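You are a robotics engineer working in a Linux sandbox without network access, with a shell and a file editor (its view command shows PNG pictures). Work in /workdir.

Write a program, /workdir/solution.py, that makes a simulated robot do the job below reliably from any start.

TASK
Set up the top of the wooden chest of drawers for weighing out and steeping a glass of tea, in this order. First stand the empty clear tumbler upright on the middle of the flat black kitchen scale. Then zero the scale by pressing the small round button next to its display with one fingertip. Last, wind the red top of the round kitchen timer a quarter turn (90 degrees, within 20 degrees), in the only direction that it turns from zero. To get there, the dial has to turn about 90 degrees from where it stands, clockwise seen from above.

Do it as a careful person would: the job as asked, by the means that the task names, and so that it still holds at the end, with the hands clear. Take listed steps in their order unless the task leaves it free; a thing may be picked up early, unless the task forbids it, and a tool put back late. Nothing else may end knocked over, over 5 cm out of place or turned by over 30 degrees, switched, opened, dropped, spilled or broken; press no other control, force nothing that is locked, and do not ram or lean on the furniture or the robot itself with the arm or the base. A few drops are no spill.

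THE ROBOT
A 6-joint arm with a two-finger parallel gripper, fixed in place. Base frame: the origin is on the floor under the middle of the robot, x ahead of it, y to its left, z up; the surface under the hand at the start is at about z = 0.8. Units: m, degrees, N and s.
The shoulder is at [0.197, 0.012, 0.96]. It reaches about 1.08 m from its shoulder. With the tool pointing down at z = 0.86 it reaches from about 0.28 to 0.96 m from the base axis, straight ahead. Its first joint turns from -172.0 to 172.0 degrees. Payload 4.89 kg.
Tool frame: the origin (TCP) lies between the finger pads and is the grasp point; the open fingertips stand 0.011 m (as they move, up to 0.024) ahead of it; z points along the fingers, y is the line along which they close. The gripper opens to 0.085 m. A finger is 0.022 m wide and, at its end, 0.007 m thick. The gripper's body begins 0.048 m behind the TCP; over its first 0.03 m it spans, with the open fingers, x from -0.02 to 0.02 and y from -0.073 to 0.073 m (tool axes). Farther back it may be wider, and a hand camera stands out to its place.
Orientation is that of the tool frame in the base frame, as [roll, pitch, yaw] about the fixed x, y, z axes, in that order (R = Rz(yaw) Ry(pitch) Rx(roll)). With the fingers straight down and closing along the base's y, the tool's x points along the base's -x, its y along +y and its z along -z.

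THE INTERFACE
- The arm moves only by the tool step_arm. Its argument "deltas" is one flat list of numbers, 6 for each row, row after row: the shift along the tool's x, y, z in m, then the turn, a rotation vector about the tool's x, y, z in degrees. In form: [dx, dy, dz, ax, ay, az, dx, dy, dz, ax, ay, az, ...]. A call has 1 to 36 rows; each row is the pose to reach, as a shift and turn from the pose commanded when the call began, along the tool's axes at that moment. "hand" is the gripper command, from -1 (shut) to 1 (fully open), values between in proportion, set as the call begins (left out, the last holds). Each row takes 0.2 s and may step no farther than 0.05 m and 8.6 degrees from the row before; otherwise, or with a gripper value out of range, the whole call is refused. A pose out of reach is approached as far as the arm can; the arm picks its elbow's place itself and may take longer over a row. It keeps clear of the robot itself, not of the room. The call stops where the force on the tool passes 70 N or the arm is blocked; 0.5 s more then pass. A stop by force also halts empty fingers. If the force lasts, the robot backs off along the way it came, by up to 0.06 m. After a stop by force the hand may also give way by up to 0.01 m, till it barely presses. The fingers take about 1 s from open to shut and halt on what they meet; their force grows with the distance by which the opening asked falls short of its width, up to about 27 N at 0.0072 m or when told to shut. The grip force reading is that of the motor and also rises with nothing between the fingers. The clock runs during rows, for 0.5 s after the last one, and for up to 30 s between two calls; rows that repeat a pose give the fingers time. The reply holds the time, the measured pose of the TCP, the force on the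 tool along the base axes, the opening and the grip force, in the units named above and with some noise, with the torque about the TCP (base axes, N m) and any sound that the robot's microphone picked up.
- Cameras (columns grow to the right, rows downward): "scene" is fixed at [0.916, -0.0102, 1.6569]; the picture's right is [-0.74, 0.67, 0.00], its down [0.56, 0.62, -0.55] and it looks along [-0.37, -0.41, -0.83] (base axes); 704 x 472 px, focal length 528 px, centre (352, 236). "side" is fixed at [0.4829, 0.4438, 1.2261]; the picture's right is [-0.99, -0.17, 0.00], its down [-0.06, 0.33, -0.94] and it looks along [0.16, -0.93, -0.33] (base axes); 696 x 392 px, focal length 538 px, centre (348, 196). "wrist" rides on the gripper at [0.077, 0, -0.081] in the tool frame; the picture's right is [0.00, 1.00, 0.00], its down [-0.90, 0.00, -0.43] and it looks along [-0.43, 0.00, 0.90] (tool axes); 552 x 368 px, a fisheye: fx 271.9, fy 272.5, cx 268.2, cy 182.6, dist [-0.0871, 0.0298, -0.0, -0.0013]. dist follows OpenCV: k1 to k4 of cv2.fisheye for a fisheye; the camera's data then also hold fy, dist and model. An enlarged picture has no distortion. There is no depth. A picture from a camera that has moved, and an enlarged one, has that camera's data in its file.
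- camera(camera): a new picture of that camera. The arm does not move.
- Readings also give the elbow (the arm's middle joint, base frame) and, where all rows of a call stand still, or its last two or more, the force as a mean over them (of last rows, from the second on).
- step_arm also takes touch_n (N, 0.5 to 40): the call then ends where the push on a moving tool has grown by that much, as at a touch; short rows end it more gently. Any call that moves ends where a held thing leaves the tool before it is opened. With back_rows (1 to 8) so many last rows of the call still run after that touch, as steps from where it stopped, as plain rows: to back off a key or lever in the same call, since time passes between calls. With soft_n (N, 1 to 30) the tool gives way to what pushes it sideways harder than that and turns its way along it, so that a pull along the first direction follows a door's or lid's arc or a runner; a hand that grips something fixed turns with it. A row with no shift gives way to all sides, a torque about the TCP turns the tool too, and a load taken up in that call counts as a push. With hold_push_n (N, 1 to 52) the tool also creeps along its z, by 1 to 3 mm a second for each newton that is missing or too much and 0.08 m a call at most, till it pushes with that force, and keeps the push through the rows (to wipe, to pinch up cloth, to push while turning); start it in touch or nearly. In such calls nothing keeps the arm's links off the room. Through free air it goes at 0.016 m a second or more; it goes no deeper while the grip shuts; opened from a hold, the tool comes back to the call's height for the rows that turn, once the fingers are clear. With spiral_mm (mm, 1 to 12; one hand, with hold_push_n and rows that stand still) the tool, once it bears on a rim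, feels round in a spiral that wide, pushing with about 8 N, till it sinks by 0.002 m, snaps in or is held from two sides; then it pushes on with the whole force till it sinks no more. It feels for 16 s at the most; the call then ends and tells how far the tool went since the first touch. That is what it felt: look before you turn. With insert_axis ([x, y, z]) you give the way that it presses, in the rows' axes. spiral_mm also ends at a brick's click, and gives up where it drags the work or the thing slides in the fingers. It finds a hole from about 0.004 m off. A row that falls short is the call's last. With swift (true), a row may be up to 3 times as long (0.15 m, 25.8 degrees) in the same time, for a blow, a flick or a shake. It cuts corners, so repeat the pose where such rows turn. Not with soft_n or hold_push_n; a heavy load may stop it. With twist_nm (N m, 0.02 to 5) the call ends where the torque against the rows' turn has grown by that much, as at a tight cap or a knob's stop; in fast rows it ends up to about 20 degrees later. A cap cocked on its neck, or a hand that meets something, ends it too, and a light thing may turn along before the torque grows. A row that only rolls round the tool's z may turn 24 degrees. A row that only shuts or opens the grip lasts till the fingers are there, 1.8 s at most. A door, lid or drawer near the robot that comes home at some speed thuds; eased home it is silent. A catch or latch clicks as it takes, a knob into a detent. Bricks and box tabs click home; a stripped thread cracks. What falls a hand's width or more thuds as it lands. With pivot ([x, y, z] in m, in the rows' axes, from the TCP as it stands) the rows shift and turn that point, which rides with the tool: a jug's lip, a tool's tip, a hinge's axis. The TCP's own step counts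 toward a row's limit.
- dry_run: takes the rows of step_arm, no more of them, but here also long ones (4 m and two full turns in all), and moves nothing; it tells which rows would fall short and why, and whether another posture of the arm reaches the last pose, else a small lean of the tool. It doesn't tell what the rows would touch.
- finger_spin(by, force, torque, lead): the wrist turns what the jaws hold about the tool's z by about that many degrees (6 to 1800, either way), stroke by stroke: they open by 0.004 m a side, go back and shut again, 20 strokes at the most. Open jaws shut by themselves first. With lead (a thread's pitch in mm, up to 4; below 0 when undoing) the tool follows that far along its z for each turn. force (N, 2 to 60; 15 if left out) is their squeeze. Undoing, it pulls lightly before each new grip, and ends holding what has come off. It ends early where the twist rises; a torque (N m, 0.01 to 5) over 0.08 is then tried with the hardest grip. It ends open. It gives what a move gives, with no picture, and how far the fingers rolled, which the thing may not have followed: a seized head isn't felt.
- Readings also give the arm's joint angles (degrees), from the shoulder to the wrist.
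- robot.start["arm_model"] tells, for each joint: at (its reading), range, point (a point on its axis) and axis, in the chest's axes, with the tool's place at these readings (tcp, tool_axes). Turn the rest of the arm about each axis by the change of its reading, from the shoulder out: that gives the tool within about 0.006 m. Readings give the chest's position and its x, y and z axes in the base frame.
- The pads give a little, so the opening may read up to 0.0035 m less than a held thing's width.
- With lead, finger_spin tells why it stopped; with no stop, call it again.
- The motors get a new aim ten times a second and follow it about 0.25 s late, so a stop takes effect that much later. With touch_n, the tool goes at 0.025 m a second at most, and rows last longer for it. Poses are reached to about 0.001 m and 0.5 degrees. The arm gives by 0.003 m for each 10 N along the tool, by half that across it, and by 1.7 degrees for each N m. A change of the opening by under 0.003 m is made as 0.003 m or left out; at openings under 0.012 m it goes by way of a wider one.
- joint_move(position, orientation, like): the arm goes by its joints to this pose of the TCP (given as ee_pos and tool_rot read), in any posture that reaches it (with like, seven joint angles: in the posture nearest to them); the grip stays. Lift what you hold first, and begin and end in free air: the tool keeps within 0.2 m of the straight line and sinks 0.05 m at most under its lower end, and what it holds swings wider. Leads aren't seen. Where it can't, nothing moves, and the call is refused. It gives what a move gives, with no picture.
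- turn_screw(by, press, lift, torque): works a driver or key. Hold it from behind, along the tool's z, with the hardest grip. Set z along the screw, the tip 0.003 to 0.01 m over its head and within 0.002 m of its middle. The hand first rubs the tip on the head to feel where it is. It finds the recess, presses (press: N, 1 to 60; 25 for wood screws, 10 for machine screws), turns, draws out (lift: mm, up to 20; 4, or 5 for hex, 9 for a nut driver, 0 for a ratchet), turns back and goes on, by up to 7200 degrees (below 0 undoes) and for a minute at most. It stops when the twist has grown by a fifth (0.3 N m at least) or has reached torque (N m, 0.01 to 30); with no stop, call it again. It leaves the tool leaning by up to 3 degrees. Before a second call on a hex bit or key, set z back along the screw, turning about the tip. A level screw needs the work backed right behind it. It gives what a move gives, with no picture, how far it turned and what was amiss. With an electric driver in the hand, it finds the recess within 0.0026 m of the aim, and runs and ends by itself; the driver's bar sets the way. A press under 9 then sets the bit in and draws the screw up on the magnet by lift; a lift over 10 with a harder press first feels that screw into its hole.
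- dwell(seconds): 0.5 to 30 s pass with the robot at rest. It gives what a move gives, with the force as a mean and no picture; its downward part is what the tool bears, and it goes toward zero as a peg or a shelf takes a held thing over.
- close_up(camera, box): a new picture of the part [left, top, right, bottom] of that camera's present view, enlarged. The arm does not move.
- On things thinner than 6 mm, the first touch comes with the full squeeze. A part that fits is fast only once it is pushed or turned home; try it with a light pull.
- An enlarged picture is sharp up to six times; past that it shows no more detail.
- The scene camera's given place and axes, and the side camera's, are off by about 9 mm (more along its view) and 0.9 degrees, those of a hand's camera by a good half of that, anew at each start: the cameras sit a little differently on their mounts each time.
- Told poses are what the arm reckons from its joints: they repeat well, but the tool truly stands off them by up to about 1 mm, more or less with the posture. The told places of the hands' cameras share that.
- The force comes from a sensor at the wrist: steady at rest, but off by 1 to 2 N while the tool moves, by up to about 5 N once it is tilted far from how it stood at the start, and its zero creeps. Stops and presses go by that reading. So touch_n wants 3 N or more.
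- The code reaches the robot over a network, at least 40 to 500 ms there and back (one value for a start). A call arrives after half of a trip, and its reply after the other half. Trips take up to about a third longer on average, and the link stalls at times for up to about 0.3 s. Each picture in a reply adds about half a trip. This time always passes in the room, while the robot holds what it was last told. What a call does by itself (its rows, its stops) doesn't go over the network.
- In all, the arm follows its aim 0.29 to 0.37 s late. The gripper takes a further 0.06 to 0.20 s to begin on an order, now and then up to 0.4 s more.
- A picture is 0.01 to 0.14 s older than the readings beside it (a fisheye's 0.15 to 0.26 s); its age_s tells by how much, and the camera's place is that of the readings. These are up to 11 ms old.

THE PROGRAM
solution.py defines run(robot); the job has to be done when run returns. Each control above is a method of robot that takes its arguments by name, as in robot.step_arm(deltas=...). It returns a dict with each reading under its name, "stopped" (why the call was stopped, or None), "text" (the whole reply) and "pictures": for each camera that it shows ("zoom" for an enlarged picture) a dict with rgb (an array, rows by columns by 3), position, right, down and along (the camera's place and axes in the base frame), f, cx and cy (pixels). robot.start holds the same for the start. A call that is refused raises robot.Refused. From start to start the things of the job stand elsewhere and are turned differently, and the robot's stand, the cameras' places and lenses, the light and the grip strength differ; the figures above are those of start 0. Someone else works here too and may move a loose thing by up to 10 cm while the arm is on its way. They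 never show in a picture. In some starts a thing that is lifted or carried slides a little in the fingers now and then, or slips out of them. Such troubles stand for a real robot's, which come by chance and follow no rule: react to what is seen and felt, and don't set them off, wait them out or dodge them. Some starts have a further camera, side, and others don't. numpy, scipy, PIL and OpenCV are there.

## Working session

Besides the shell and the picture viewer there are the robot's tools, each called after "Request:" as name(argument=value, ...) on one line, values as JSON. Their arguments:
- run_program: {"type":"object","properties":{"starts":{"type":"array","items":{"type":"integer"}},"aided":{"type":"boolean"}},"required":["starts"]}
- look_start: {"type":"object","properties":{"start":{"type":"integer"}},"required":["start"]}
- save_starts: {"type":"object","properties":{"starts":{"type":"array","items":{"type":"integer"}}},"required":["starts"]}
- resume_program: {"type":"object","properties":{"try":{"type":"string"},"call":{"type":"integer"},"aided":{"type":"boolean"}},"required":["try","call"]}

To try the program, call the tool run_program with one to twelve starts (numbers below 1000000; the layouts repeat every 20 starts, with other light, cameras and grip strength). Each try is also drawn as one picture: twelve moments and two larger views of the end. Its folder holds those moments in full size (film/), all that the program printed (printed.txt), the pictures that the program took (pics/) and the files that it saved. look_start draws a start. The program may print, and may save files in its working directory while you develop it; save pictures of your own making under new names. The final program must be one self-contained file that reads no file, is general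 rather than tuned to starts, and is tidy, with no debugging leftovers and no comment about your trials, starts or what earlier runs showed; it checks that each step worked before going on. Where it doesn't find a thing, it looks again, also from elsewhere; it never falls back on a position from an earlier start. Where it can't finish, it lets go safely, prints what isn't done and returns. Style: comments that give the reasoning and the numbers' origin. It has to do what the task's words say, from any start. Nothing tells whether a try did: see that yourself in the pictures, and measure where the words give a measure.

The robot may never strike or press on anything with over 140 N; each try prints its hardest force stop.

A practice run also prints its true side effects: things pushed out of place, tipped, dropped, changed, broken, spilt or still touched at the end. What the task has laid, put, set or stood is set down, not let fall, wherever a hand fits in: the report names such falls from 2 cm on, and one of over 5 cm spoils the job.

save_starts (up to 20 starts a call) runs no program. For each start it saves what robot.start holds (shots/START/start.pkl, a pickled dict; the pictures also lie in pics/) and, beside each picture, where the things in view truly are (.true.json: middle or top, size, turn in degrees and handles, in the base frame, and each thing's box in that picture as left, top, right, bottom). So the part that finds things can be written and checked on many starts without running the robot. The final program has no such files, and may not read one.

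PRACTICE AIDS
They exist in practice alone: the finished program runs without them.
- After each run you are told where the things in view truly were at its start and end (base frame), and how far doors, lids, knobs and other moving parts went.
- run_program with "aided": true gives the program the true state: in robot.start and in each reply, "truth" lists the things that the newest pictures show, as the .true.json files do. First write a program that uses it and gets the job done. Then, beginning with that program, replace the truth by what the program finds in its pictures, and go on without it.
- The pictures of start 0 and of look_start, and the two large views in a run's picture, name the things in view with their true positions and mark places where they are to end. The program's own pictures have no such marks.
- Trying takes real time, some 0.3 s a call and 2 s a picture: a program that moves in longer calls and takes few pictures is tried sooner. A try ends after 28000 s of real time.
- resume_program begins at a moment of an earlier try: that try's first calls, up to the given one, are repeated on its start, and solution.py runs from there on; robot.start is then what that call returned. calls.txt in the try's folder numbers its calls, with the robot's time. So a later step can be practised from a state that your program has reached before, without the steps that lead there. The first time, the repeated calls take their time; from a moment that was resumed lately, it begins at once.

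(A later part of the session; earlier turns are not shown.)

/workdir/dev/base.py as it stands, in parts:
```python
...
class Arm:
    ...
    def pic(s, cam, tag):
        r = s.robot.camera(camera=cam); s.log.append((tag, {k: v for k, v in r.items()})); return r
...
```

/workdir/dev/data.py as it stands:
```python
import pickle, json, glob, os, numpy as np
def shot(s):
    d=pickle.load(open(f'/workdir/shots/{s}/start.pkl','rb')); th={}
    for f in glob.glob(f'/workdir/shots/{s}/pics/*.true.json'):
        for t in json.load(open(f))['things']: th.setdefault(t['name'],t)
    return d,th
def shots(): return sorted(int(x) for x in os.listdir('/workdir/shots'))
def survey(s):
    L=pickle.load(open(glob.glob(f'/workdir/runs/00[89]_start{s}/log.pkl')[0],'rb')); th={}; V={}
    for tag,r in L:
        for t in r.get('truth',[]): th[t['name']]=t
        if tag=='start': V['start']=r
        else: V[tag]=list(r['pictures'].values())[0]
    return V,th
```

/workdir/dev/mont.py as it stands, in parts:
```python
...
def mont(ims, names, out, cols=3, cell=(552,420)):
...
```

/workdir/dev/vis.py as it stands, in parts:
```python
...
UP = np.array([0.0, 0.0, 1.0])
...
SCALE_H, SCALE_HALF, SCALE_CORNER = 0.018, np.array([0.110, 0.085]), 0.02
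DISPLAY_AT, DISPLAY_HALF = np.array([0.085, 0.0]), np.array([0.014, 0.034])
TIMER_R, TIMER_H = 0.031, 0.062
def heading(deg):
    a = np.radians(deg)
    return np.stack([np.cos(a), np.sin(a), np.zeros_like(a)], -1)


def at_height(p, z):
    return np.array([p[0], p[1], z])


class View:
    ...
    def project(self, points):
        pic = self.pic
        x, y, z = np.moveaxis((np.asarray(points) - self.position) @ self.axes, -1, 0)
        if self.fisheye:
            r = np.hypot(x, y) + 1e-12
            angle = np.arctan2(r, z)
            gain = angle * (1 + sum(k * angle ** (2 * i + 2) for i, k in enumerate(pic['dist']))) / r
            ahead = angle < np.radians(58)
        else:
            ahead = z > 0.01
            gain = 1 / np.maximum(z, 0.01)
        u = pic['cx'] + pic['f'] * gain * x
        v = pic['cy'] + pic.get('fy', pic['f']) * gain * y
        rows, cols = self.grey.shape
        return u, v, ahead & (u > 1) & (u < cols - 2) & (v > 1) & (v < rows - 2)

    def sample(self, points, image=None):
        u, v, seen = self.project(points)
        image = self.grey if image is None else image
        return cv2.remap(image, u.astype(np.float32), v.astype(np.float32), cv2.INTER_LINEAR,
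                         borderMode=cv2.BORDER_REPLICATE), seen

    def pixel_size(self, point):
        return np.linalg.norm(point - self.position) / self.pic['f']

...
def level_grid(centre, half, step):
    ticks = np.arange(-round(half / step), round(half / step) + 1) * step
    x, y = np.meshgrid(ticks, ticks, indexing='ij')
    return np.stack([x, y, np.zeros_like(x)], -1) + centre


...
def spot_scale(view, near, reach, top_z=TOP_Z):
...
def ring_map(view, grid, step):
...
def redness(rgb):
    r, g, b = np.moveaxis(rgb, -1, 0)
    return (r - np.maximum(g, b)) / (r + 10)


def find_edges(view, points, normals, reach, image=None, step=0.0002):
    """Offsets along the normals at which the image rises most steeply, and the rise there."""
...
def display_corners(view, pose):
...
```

```bash
cd /workdir; cat > dev/v3.py <<'E'
import sys, time; sys.path.insert(0,'dev')
from data import *; from vis import *; from mont import mont
cal=pickle.load(open('dev/cal.pkl','rb')); ims=[]; names=[]
for s in (20,24,26):
    V,th=survey(s); g=np.array(th['tumbler']['centre']); g[2]=0.892
    for k in ('T0','T1','T1z'):
        v=View(V[k],cal[s][:6]); ang=np.arange(0,360,0.6)-45; r=np.arange(0.030,0.048,0.0001)
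        P=g+r[:,None,None]*heading(ang)[None]; im,_=v.sample(P,v.rgb); im=im.astype(np.uint8).copy()
        for rr in (0.035,0.040,0.045): im[int(round((rr-0.03)/0.0001)),::6]=(255,255,0)
        ims.append(im); names.append(f'{s} {k}')
for s in (20,21,24):
    V,th=survey(s); g=np.array(th['dial']['centre']); g[2]=0
    for k,az in (('K0z',90),('K1z',135),('K2z',180)):
        v=View(V[k],cal[s][:6]); ang=az+np.arange(-90,90,0.3); z=np.arange(0.860,0.815,-0.00025)
        P=g+0.031*heading(ang)[None]+z[:,None,None]*UP; im,_=v.sample(P,v.rgb); im=im.astype(np.uint8).copy()
        for zz in (0.85,0.84,0.83): im[int(round((0.86-zz)/0.00025)),::6]=(255,255,0)
        ims.append(im); names.append(f"{s} {k} yaw {th['kitchen timer']['yaw']}")
mont(ims,names,'pics/a.png',3,(604,184))
E
python3 dev/v3.py
```

```text
(no output)
```

View /workdir/pics/a.png

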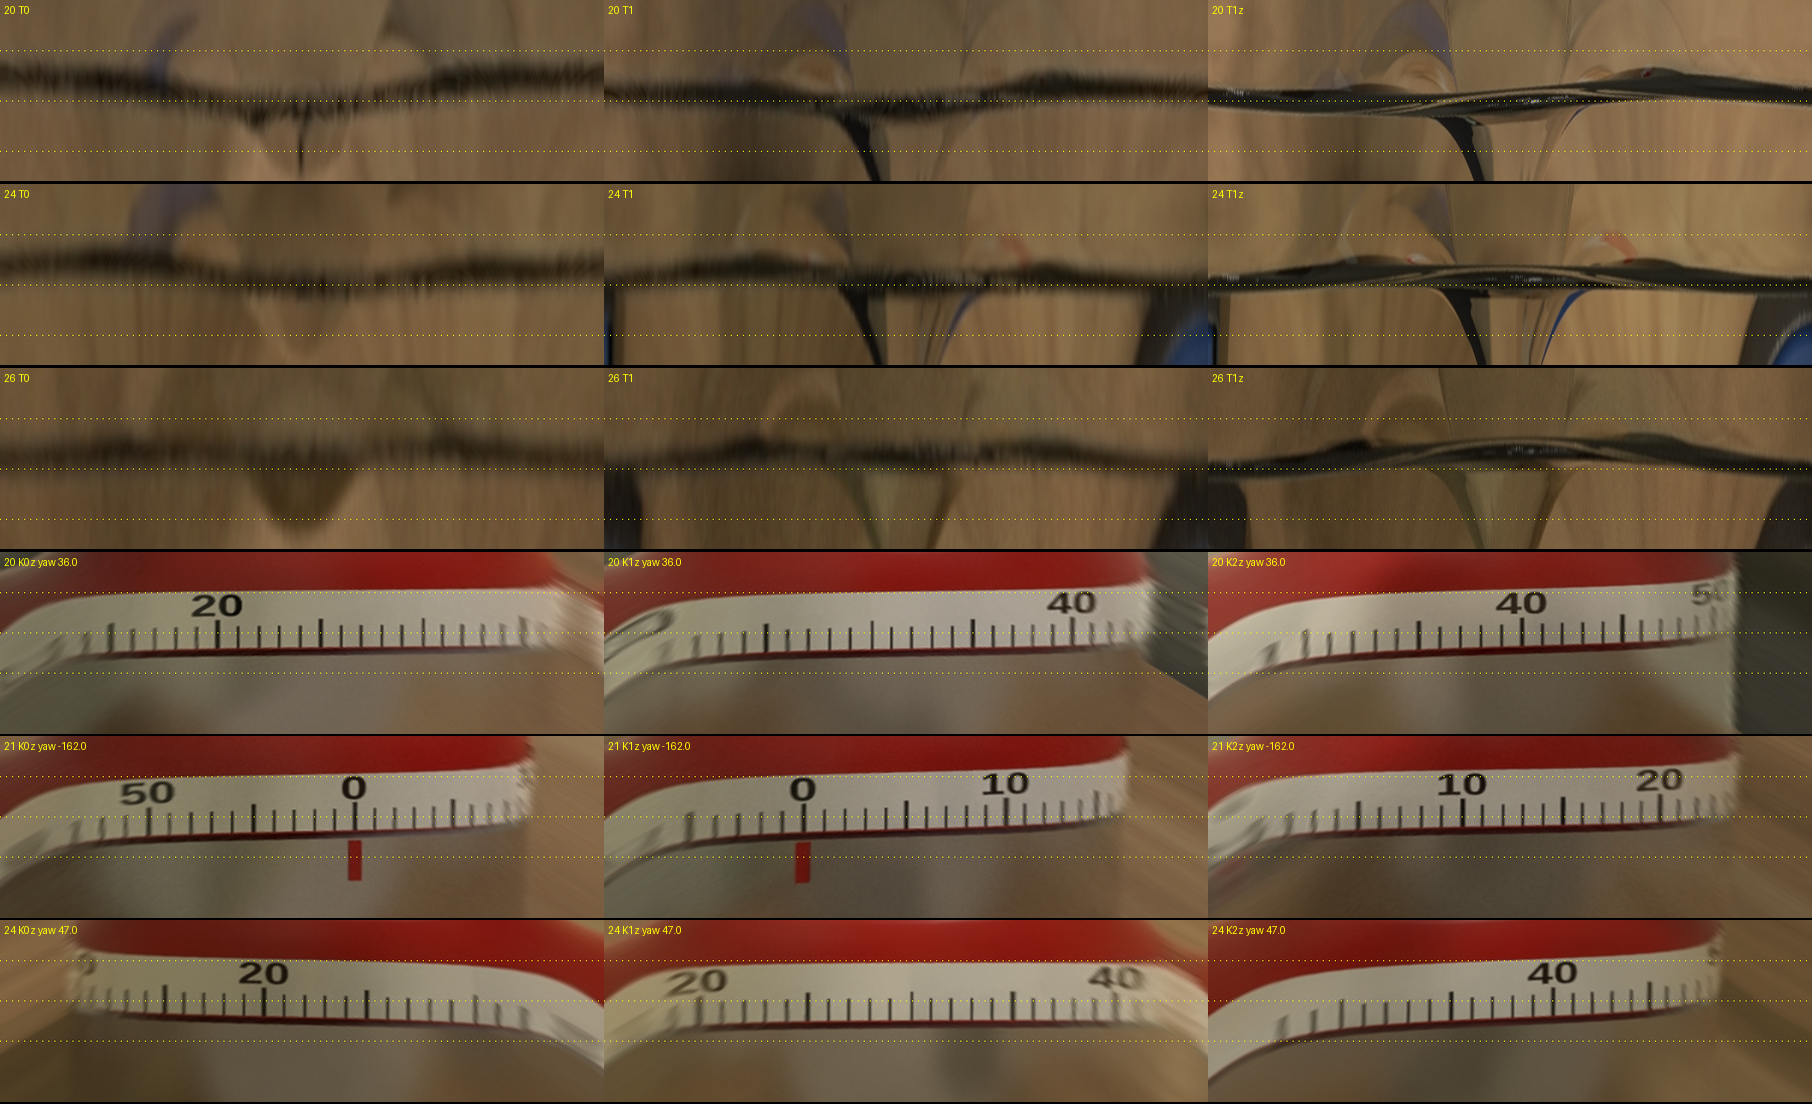

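```bash
cd /workdir; sed -i 's/np.array(\[0.085, 0.0\]), np.array(\[0.014, 0.034\])/np.array([0.0863, 0.0]), np.array([0.0124, 0.0305])/' dev/vis.py; cat > dev/t3.py <<'E'
import sys, time; sys.path.insert(0,'dev')
from data import *; from vis import *
np.set_printoptions(precision=2,suppress=True,linewidth=200)
for s in range(20,30):
    V,th=survey(s)
    pan=np.array(th['kitchen scale pan']['top']); c=pan+0.018*heading(135.)
    for k in ['C2','C3']:
        v=View(V[k]); b=spot_scale(v,c,0.05); pose=np.r_[b[1],b[2]]
        a=display_corners(v,pose); z=display_corners(View(V[k+'z']),pose)
        if a is None or z is None: print(s,k,'fail',a is None,z is None); continue
        u1,v1,_=v.project(a); u2,v2,_=v.project(z)
        print(s,k,'du',(u2-u1),'dv',(v2-v1),'at',u1.mean().round(),v1.mean().round(),'dpos',(V[k]['position']-V[k+'z']['position'])*1000,V[k+'z']['f'],V[k+'z']['cx'],V[k+'z']['cy'],V[k+'z']['rgb'].shape[:2])
E
python3 dev/t3.py
```

```text
20 C2 du [0.75 0.59 0.28 0.63] dv [0.59 0.17 0.57 0.73] at 266.0 152.0 dpos [0.  0.  0.1] 1048.6 274.5 389.3 (552, 552)
20 C3 du [0.44 0.78 0.7  0.36] dv [0.67 0.57 0.31 0.31] at 264.0 151.0 dpos [0.1 0.  0. ] 1048.6 283.1 393.9 (552, 552)
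21 C2 du [0.8  0.46 0.42 0.7 ] dv [0.48 0.34 0.62 0.74] at 265.0 152.0 dpos [ 0.  -0.1  0. ] 1050.6 278.8 385.5 (552, 552)
21 C3 du [0.36 0.75 0.72 0.23] dv [0.76 0.66 0.42 0.29] at 263.0 151.0 dpos [0. 0. 0.] 1048.6 283.1 393.9 (552, 552)
22 C2 du [0.93 0.49 0.08 0.56] dv [0.54 0.31 0.65 0.98] at 275.0 159.0 dpos [0. 0. 0.] 1048.6 274.5 393.6 (552, 552)
22 C3 du [0.27 0.9  0.72 0.2 ] dv [0.96 0.8  0.29 0.46] at 275.0 159.0 dpos [0.  0.1 0. ] 1049.6 283.3 389.7 (552, 552)
23 C2 du [0.69 0.33 0.36 0.77] dv [0.34 0.45 0.74 0.75] at 274.0 149.0 dpos [0. 0. 0.] 1048.6 283.1 393.9 (552, 552)
23 C3 du [0.55 0.93 0.92 0.34] dv [0.79 0.84 0.59 0.39] at 272.0 151.0 dpos [ 0.  -0.1 -0.1] 1048.6 265.9 393.9 (552, 552)
24 C2 du [0.85 0.51 0.08 0.64] dv [0.41 0.17 0.75 0.87] at 268.0 151.0 dpos [0. 0. 0.] 1048.6 270.2 389.3 (552, 552)
24 C3 du [0.42 0.86 0.74 0.43] dv [0.97 0.69 0.34 0.62] at 267.0 150.0 dpos [0. 0. 0.] 1050.6 283.1 385.8 (552, 552)
25 C2 du [0.94 0.57 0.3  0.69] dv [0.41 0.48 0.79 0.91] at 259.0 154.0 dpos [0. 0. 0.] 1050.6 278.8 385.5 (552, 552)
25 C3 du [0.35 0.77 0.71 0.28] dv [0.87 0.66 0.32 0.53] at 258.0 153.0 dpos [0. 0. 0.] 1048.6 274.5 393.6 (552, 552)
26 C2 du [0.98 0.49 0.09 0.89] dv [0.5  0.32 0.76 1.07] at 263.0 152.0 dpos [0. 0. 0.] 1048.6 274.5 389.3 (552, 552)
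26 C3 du [0.28 1.09 0.75 0.2 ] dv [1.01 0.86 0.18 0.29] at 261.0 153.0 dpos [0. 0. 0.] 1049.6 279.0 389.4 (552, 552)
27 C2 du [0.87 0.64 0.39 0.73] dv [0.33 0.33 0.78 0.76] at 273.0 156.0 dpos [0. 0. 0.] 1048.6 278.8 393.6 (552, 552)
27 C3 du [0.35 0.8  0.68 0.29] dv [0.68 0.71 0.37 0.27] at 272.0 155.0 dpos [0. 0. 0.] 1048.6 274.5 393.6 (552, 552)
28 C2 du [0.8  0.59 0.29 0.82] dv [0.48 0.45 0.84 0.74] at 269.0 153.0 dpos [0. 0. 0.] 1049.6 279.0 389.4 (552, 552)
28 C3 du [0.43 0.87 0.75 0.33] dv [0.79 0.77 0.42 0.47] at 270.0 151.0 dpos [0. 0. 0.] 1049.6 279.0 389.4 (552, 552)
29 C2 du [0.83 0.47 0.32 0.67] dv [0.52 0.28 0.75 0.91] at 273.0 155.0 dpos [ 0.   0.  -0.1] 1048.6 274.5 393.6 (552, 552)
29 C3 du [0.47 0.89 0.79 0.37] dv [0.93 0.72 0.6  0.4 ] at 272.0 156.0 dpos [0. 0. 0.] 1050.6 283.1 385.8 (552, 552)
```

```bash
cd /workdir; python3 - <<'E'
s=open('dev/vis.py').read()
s=s.replace("""        u = pic['cx'] + pic['f'] * gain * x
        v = pic['cy'] + pic.get('fy', pic['f']) * gain * y
""","""        half = 0.65 if self.fisheye else 0.5
        u = pic['cx'] - half + pic['f'] * gain * x
        v = pic['cy'] - half + pic.get('fy', pic['f']) * gain * y
""")
s+='''

def fit_circle(angles, radii, weights, scale):
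    """Robust fit of radii = r + dx cos + dy sin."""
    basis = np.column_stack([np.ones(len(angles)), heading(angles)[:, :2]])
    w = weights
    for s in scale * np.array([6, 4, 3, 2, 1.5, 1, 1, 1]):
        root = np.sqrt(w)
        fit = np.linalg.lstsq(basis * root[:, None], radii * root, rcond=None)[0]
        miss = radii - basis @ fit
        w = weights / (1 + (miss / s) ** 2) ** 2
    return fit, miss


def fit_rim(view, centre, sign=1, r0=0.0403):
    angles = np.arange(0, 360, 4.0)
    out = heading(angles)
    logs = np.log(view.grey + 12)
    for reach in (0.003, 0.002, 0.0015):
        off, rise = find_edges(view, centre + r0 * out, sign * out, reach, logs)
        fit, miss = fit_circle(angles, off, np.clip(rise / 0.3, 0.001, 1), 0.0003)
        centre = centre + np.r_[fit[1:], 0]
    return centre, r0 + fit[0], np.mean((np.abs(miss) < 0.0005) & (rise > 0.1))
'''
open('dev/vis.py','w').write(s)
E
python3 dev/t2.py | cut -c1-170; cat > dev/t4.py <<'E'
import sys, time; sys.path.insert(0,'dev')
from data import *; from vis import *
np.set_printoptions(precision=1,suppress=True,linewidth=200)
cal=pickle.load(open('dev/cal.pkl','rb'))
for s in range(20,30):
    V,th=survey(s); g=np.array(th['tumbler']['centre']); g[2]=0.892; out=f'{s} '
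    for k in ['T0','T1','T1z']:
        v=View(V[k],cal[s][:6]); G=level_grid(g,0.1,0.0015); m=ring_map(v,G,0.0015); i=np.unravel_index(m.argmax(),m.shape)
        c,r,q=fit_rim(v,G[i]); e=c-g
        c2,r2,q2=fit_rim(v,G[i],-1,0.038); e2=c2-g
        out+=f'| {k} {m[i]:.2f} lat {e@heading(45.)*1000:4.1f} {e2@heading(45.)*1000:4.1f} fwd {e@heading(-45.)*1000:4.1f} {e2@heading(-45.)*1000:4.1f} r {r*1000:.1f} {r2*1000:.1f} q {q:.2f} {q2:.2f} '
    print(out)
E
python3 dev/t4.py
```

```text
20 [0.83, 0.81, 0.8, 0.81, 0.77] t [1.22 1.9  0.21] r [0.09 0.14 0.07] z 818.2 yaw 135.09 half [12.33 30.56] rel u,v 104.7 -0.2 rms 0.12
21 [0.83, 0.81, 0.79, 0.8, 0.76] t [ 2.26  2.13 -0.9 ] r [-0.05  0.13  0.  ] z 818.6 yaw 134.58 half [12.29 30.3 ] rel u,v 103.8 -0.7 rms 0.16
22 [0.8, 0.8, 0.77, 0.75, 0.76] t [-6.26 -3.27 -6.85] r [ 0.13 -0.11 -0.02] z 818.9 yaw 135.03 half [12.37 30.27] rel u,v 105.2 0.5 rms 0.16
23 [0.83, 0.82, 0.79, 0.81, 0.77] t [-4.98  2.89  0.47] r [-0.07  0.3   0.17] z 818.9 yaw 134.96 half [12.37 30.58] rel u,v 102.1 -1.0 rms 0.14
24 [0.84, 0.83, 0.81, 0.81, 0.76] t [1.04 0.91 2.71] r [-0.41 -0.22 -0.08] z 818.9 yaw 135.08 half [12.45 30.5 ] rel u,v 105.4 0.8 rms 0.15
25 [0.82, 0.83, 0.78, 0.79, 0.76] t [8.05 0.02 3.23] r [0.09 0.   0.12] z 818.4 yaw 134.89 half [12.46 30.62] rel u,v 103.5 -0.6 rms 0.16
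26 [0.8, 0.78, 0.73, 0.75, 0.71] t [ 2.26  2.12 -6.54] r [-0.02  0.63  0.34] z 818.6 yaw 135.28 half [12.52 30.46] rel u,v 103.7 -0.5 rms 0.19
27 [0.76, 0.72, 0.65, 0.66, 0.65] t [-4.19 -1.98 -7.15] r [-0.06  0.02  0.07] z 818.3 yaw 134.74 half [11.99 29.65] rel u,v 103.8 0.4 rms 0.14
28 [0.79, 0.81, 0.77, 0.73, 0.69] t [-0.21 -0.1  -2.49] r [-0.28 -0.54 -0.23] z 817.4 yaw 134.55 half [12.19 30.04] rel u,v 105.3 0.7 rms 0.17
29 [0.82, 0.83, 0.81, 0.78, 0.78] t [-2.59 -1.34 -3.49] r [-0.04 -0.41 -0.12] z 818.7 yaw 134.70 half [12.29 30.38] rel u,v 104.8 0.7 rms 0.16
20 | T0 0.69 lat  0.2 -1.5 fwd -1.5 -6.0 r 40.0 38.4 q 0.87 0.49 | T1 0.52 lat  0.4 -1.5 fwd -0.9  8.9 r 40.6 38.3 q 0.77 0.06 | T1z 0.52 lat  0.5 -2.1 fwd -0.6 10.1 r 40.6 38.1 q 0.77 0.07 
21 | T0 0.90 lat  0.6  2.1 fwd -0.8 -3.2 r 39.6 38.3 q 0.88 0.64 | T1 0.65 lat  0.7  1.5 fwd -0.5 -5.1 r 39.9 38.1 q 0.77 0.32 | T1z 0.68 lat  0.9  3.9 fwd -0.3 -3.5 r 40.0 38.0 q 0.83 0.38 
22 | T0 0.85 lat -1.0 -1.9 fwd -1.9  3.6 r 39.6 39.1 q 0.96 0.39 | T1 0.62 lat -1.0 -1.9 fwd -1.8 -8.7 r 39.4 38.0 q 0.69 0.06 | T1z 0.64 lat -0.7 -1.5 fwd -1.4 -7.3 r 39.6 38.4 q 0.89 0.28 
23 | T0 0.61 lat  0.9  1.6 fwd  2.2  8.5 r 40.0 38.6 q 0.72 0.36 | T1 0.43 lat  1.2  4.1 fwd  2.9 12.8 r 41.0 37.8 q 0.62 0.04 | T1z 0.50 lat  1.3  3.2 fwd  3.0 12.5 r 41.0 38.2 q 0.77 0.09 
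24 | T0 0.81 lat -0.5 -4.7 fwd -1.0 -1.3 r 39.9 38.2 q 0.97 0.70 | T1 0.55 lat -0.6  1.1 fwd -0.4 -6.7 r 40.3 37.9 q 0.64 0.09 | T1z 0.55 lat -0.5  1.4 fwd -0.1 -6.0 r 40.4 37.8 q 0.80 0.12 
25 | T0 0.77 lat  0.8  2.1 fwd  0.5  3.4 r 40.1 38.2 q 0.86 0.87 | T1 0.52 lat  0.7  2.9 fwd  0.9 -6.9 r 40.7 38.2 q 0.76 0.04 | T1z 0.50 lat  0.4  3.0 fwd  1.3 -5.5 r 40.5 38.0 q 0.69 0.11 
26 | T0 0.82 lat  0.2 -0.6 fwd  0.5 -1.9 r 39.7 38.2 q 0.79 0.72 | T1 0.66 lat  0.3  3.6 fwd  0.1 -6.8 r 39.6 38.2 q 0.77 0.18 | T1z 0.72 lat  0.4  0.9 fwd  0.3 -2.0 r 39.7 37.9 q 0.87 0.67 
27 | T0 1.00 lat  0.1 -0.3 fwd -0.1  0.3 r 39.3 39.1 q 0.91 0.79 | T1 0.75 lat  0.3  4.1 fwd -1.1 -2.8 r 39.1 38.4 q 0.61 0.49 | T1z 0.75 lat  0.7  0.2 fwd -1.2 -1.5 r 39.1 38.9 q 0.13 0.77 
28 | T0 0.95 lat -0.3  0.7 fwd -2.5 -1.5 r 39.4 38.8 q 0.94 0.69 | T1 0.95 lat -0.0  0.0 fwd -2.8 -1.0 r 39.2 38.9 q 0.96 0.59 | T1z 0.96 lat  0.0  1.5 fwd -2.5  1.7 r 39.0 39.3 q 0.88 0.32 
29 | T0 0.74 lat -1.1 -0.7 fwd -1.8  2.9 r 39.7 38.9 q 0.99 0.42 | T1 0.63 lat -0.7  3.5 fwd -1.9 -4.4 r 39.8 37.8 q 0.64 0.20 | T1z 0.65 lat -0.6  3.3 fwd -1.3 -4.5 r 40.0 38.0 q 0.82 0.29 
```

```bash
cd /workdir; cat > dev/t5.py <<'E'
import sys, time; sys.path.insert(0,'dev')
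from data import *; from vis import *; from mont import mont
np.set_printoptions(precision=1,suppress=True,linewidth=200)
cal=pickle.load(open('dev/cal.pkl','rb')); ims=[]
for s in range(20,30):
    V,th=survey(s); st=V['start']
    R=Rotation.from_euler('xyz',st['tool_rot'],degrees=True).as_matrix(); p=np.array(st['ee_pos'])
    c=st['pictures']['wrist']; A=np.column_stack([c['right'],c['down'],c['along']])
    acc=0
    for k in ['T0','M','K0','K1','K2','C0','C1']:
        pic=dict(V[k]); pic.update(position=np.array([0.0768,0,-0.0817]),right=np.array([0,1.,0]),down=np.array([-0.9024,0,-0.431]),along=np.array([-0.431,0,0.9024]))
        v=View(pic,cal[s][:6])
        y=np.arange(-0.06,0.06,0.0002); z=np.arange(-0.03,0.02,0.0002); Y,Z=np.meshgrid(y,z)
        im,_=v.sample(np.stack([0*Y+0.011,Y,Z],-1),v.rgb); acc=acc+im/7
    im=(255*(acc/255)**0.5).astype(np.uint8).copy()
    for yy in (-0.04265,0.04265): im[::5,int(round((yy+0.06)/0.0002))]=(255,255,0)
    im[int((0.011+0.03)/0.0002),::5]=(255,255,0)
    ims.append(im)
    print(s,(R.T@(c['position']-p))*1000)
mont(ims,list(range(20,30)),'pics/a.png',3,(604,254))
E
python3 dev/t5.py
```

```text
20 [ 78.3   0.3 -81.4]
21 [ 76.1   0.9 -81.8]
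22 [ 77.5   0.8 -81.6]
23 [ 76.   -0.7 -81.6]
24 [ 77.4   0.2 -81.8]
25 [ 75.8   0.2 -81.5]
26 [ 76.2   0.6 -81.5]
27 [ 76.3  -0.8 -81.7]
28 [ 76.6   0.8 -81.7]
29 [ 77.6   0.3 -81.4]
```

View /workdir/pics/a.png

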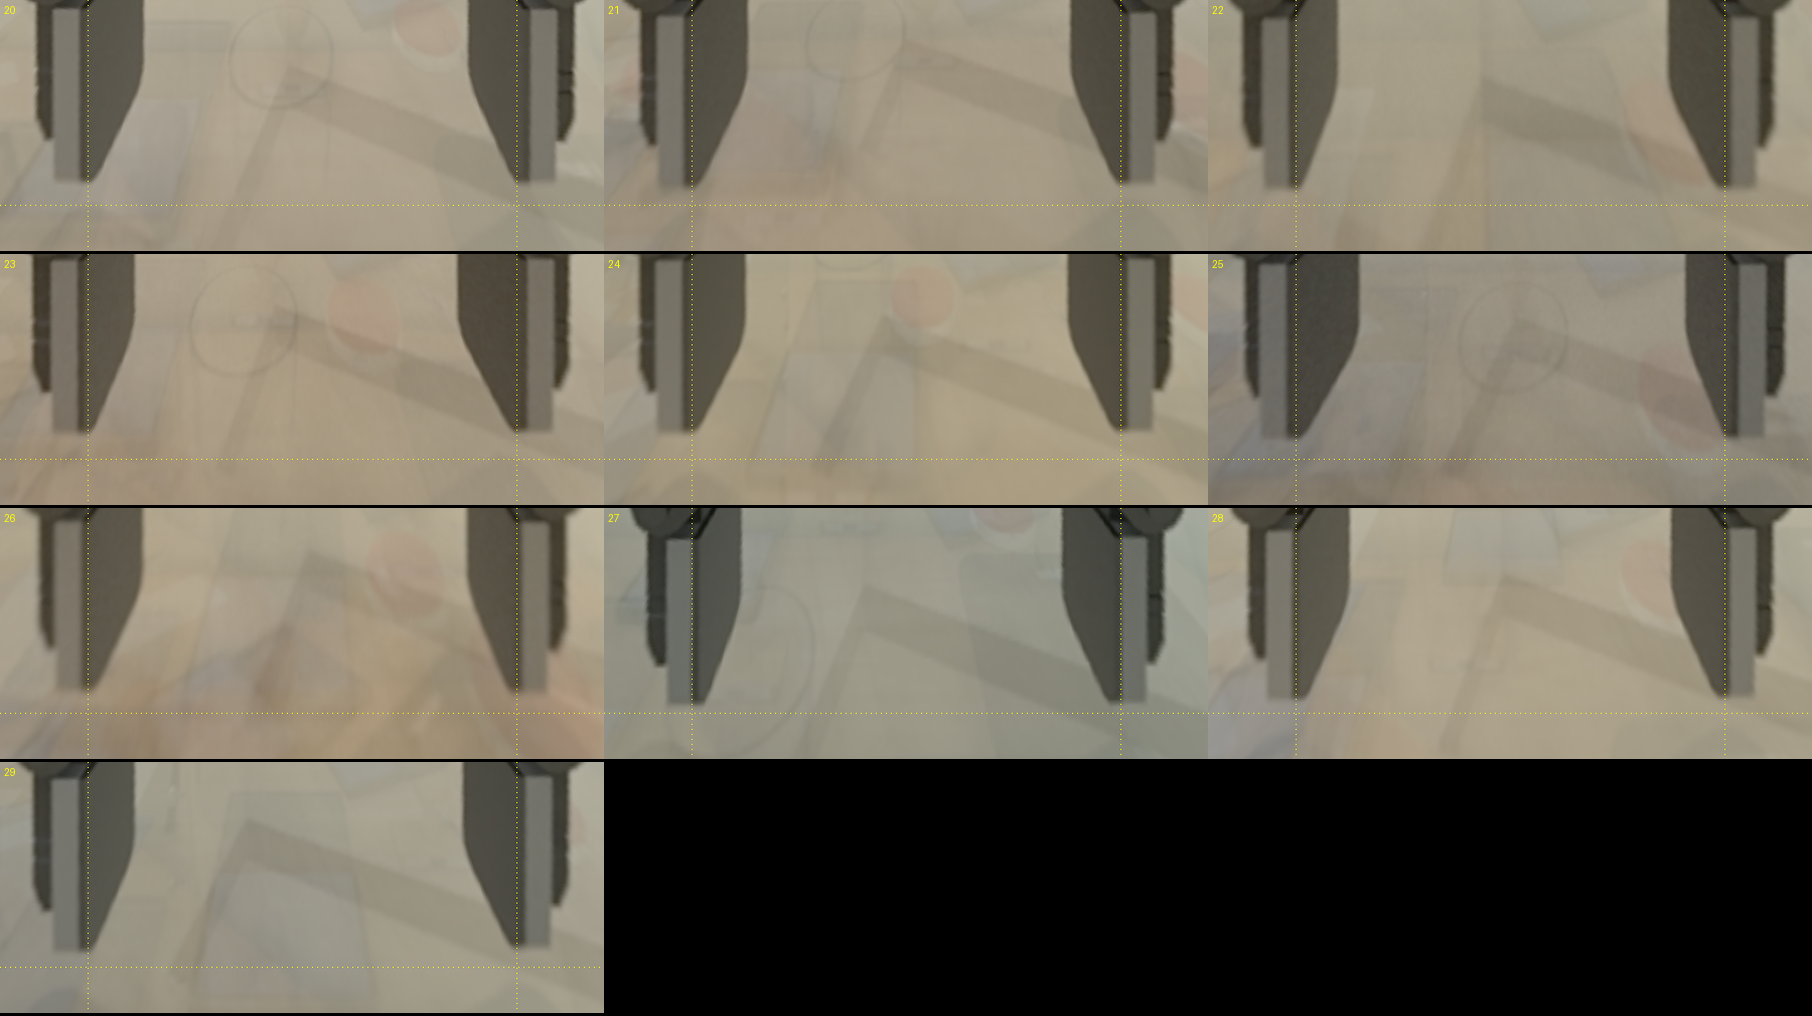

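```bash
cd /workdir; cat >> dev/vis.py <<'E'


DIAL_PROFILE = np.array([(0.031, 0.050), (0.0305, 0.054), (0.028, 0.059), (0.022, 0.062)])


def red_blobs(view):
    rgb = cv2.GaussianBlur(view.rgb, (0, 0), 1.0)
    mask = ndimage.binary_opening(redness(rgb) > 0.45, iterations=2)
    labels, n = ndimage.label(mask)
    return [np.argwhere(labels == k + 1)[:, ::-1].astype(float) for k in range(n)]


def dial_miss(view, blob, centre, profile=DIAL_PROFILE):
    ways = heading(np.arange(0, 360, 10.0))
    ring = heading(np.arange(0, 360, 3.0))
    u, v, _ = view.project(np.concatenate([centre + r * ring + z * UP for r, z in profile]))
    model = (np.column_stack([u, v]) @ ways[:, :2].T).max(axis=0)
    return ((blob @ ways[:, :2].T).max(axis=0) + 0.5 - model) * view.pixel_size(centre)
E
cat > dev/t6.py <<'E'
import sys, time; sys.path.insert(0,'dev')
from data import *; from vis import *; from mont import mont
np.set_printoptions(precision=1,suppress=True,linewidth=200)
cal=pickle.load(open('dev/cal.pkl','rb')); D=[]
for s in range(20,30):
    V,th=survey(s); g=np.array(th['dial']['centre']); g[2]=cal[s][8]-0.018
    vs=[View(V[k],cal[s][:6]) for k in ('K0z','K1z','K2z')]
    bl=[cv2.convexHull(max(red_blobs(v),key=len).astype(np.float32))[:,0] for v in vs]
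    D.append((vs,bl,g))
    w=vs[1]; rr=redness(cv2.GaussianBlur(w.rgb,(0,0),1.)); 
    u,v,_=w.project(g+0.062*UP); print(s,'red at top',rr[int(v),int(u)].round(2),'corner',rr[10,10].round(2), end='; ')
def res(x):
    prof=np.array([(x[0],x[1]),(x[2],x[3]),(x[4],x[5]),(x[6],0.062)])
    return np.concatenate([dial_miss(v,b,g+np.r_[x[7+2*i:9+2*i],0],prof) for i,(vs,bl,g) in enumerate(D) for v,b in zip(vs,bl)])/0.0005
o=optimize.least_squares(res,np.r_[DIAL_PROFILE.ravel()[:7],np.zeros(20)],x_scale=1e-3,loss='soft_l1')
print(); print(o.x[:7]*1000, (o.x[7:]*1000).reshape(-1,2).T, np.sqrt(np.mean(o.fun**2))*0.5)
# plane sweep
ims=[]
for s in (20,24,25,26,27,28):
    V,th=survey(s); t=time.time()
    vs=[View(V[k],cal[s][:6]) for k in ('T0','M','C0','C1')]
    c=(np.array(th['tumbler']['centre'])+np.array(th['dial']['centre']))/2; step=0.002
    G=level_grid(at_height(c,0),0.26,step); hs=np.arange(0.80,0.915,0.004); cost=[]
    feats=[]
    for v in vs:
        L=np.log(cv2.GaussianBlur(v.rgb,(0,0),0.8)+12); feats.append(L-cv2.GaussianBlur(L,(0,0),6))
    for h in hs:
        S=[v.sample(G+h*UP,f) for v,f in zip(vs,feats)]
        for i,v in enumerate(vs):
            u,vv,_=v.project(G+h*UP); S[i]=(S[i][0],S[i][1]&(vv<205))
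        box=lambda a: cv2.blur(a,(9,9))
        num=0;den=0
        for i in range(4):
            for j in range(i):
                m=(S[i][1]&S[j][1]).astype(np.float32); ok=box(m)>0.99
                a,b=S[i][0],S[j][0]
                ncc=box((a*b).sum(-1))/np.sqrt((box((a*a).sum(-1))+1e-4)*(box((b*b).sum(-1))+1e-4))
                num=num+ncc*ok; den=den+ok
        cost.append(np.where(den>0,num/np.maximum(den,1),np.nan))
    cost=np.array(cost); c0=np.nan_to_num(cost,nan=-1); k=c0.argmax(0); best=c0.max(0); low=c0[:6].max(0)
    H=hs[k]-0.8; im=cv2.applyColorMap((H/0.12*255).astype(np.uint8),cv2.COLORMAP_JET)[...,::-1].copy()
    rgb=vs[1].sample(G+0.8*UP,vs[1].rgb)[0].astype(np.uint8)
    tall=(best>0.6)&(H>0.03)&(best-low>0.2)&(low>-1); rgb[tall]=im[tall]
    st=np.array(th['rubber stamp']['centre']); ij=((st-G[0,0])[:2]/step).astype(int); cv2.circle(rgb,(int(ij[1]),int(ij[0])),12,(255,255,255),1)
    ims.append(rgb); print(time.time()-t)
mont(ims,[20,24,25,26,27,28],'pics/a.png',3,(520,520))
E
python3 dev/t6.py
```

```text
20 red at top 0.68 corner 0.2; 21 red at top 0.7 corner 0.22; 22 red at top 0.68 corner 0.16; 23 red at top 0.71 corner 0.21; 24 red at top 0.69 corner 0.22; 25 red at top 0.68 corner 0.18; 26 red at top 0.7 corner 0.22; 27 red at top 0.64 corner 0.09; 28 red at top 0.69 corner 0.2; 29 red at top 0.67 corner 0.18; 
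[30.7 49.8 28.7 56.4 25.7 57.9 14.4] [[-0.6  0.1 -1.   1.9 -1.9  0.8  0.8 -0.2 -1.7 -1.9]
 [ 0.9  0.6  1.  -0.7  1.6 -0.4  0.8 -0.2  0.4 -0.3]] 0.5963781359601951
1.6265249252319336
1.6773512363433838
1.5316736698150635
1.411238193511963
1.4327893257141113
1.4186022281646729
```

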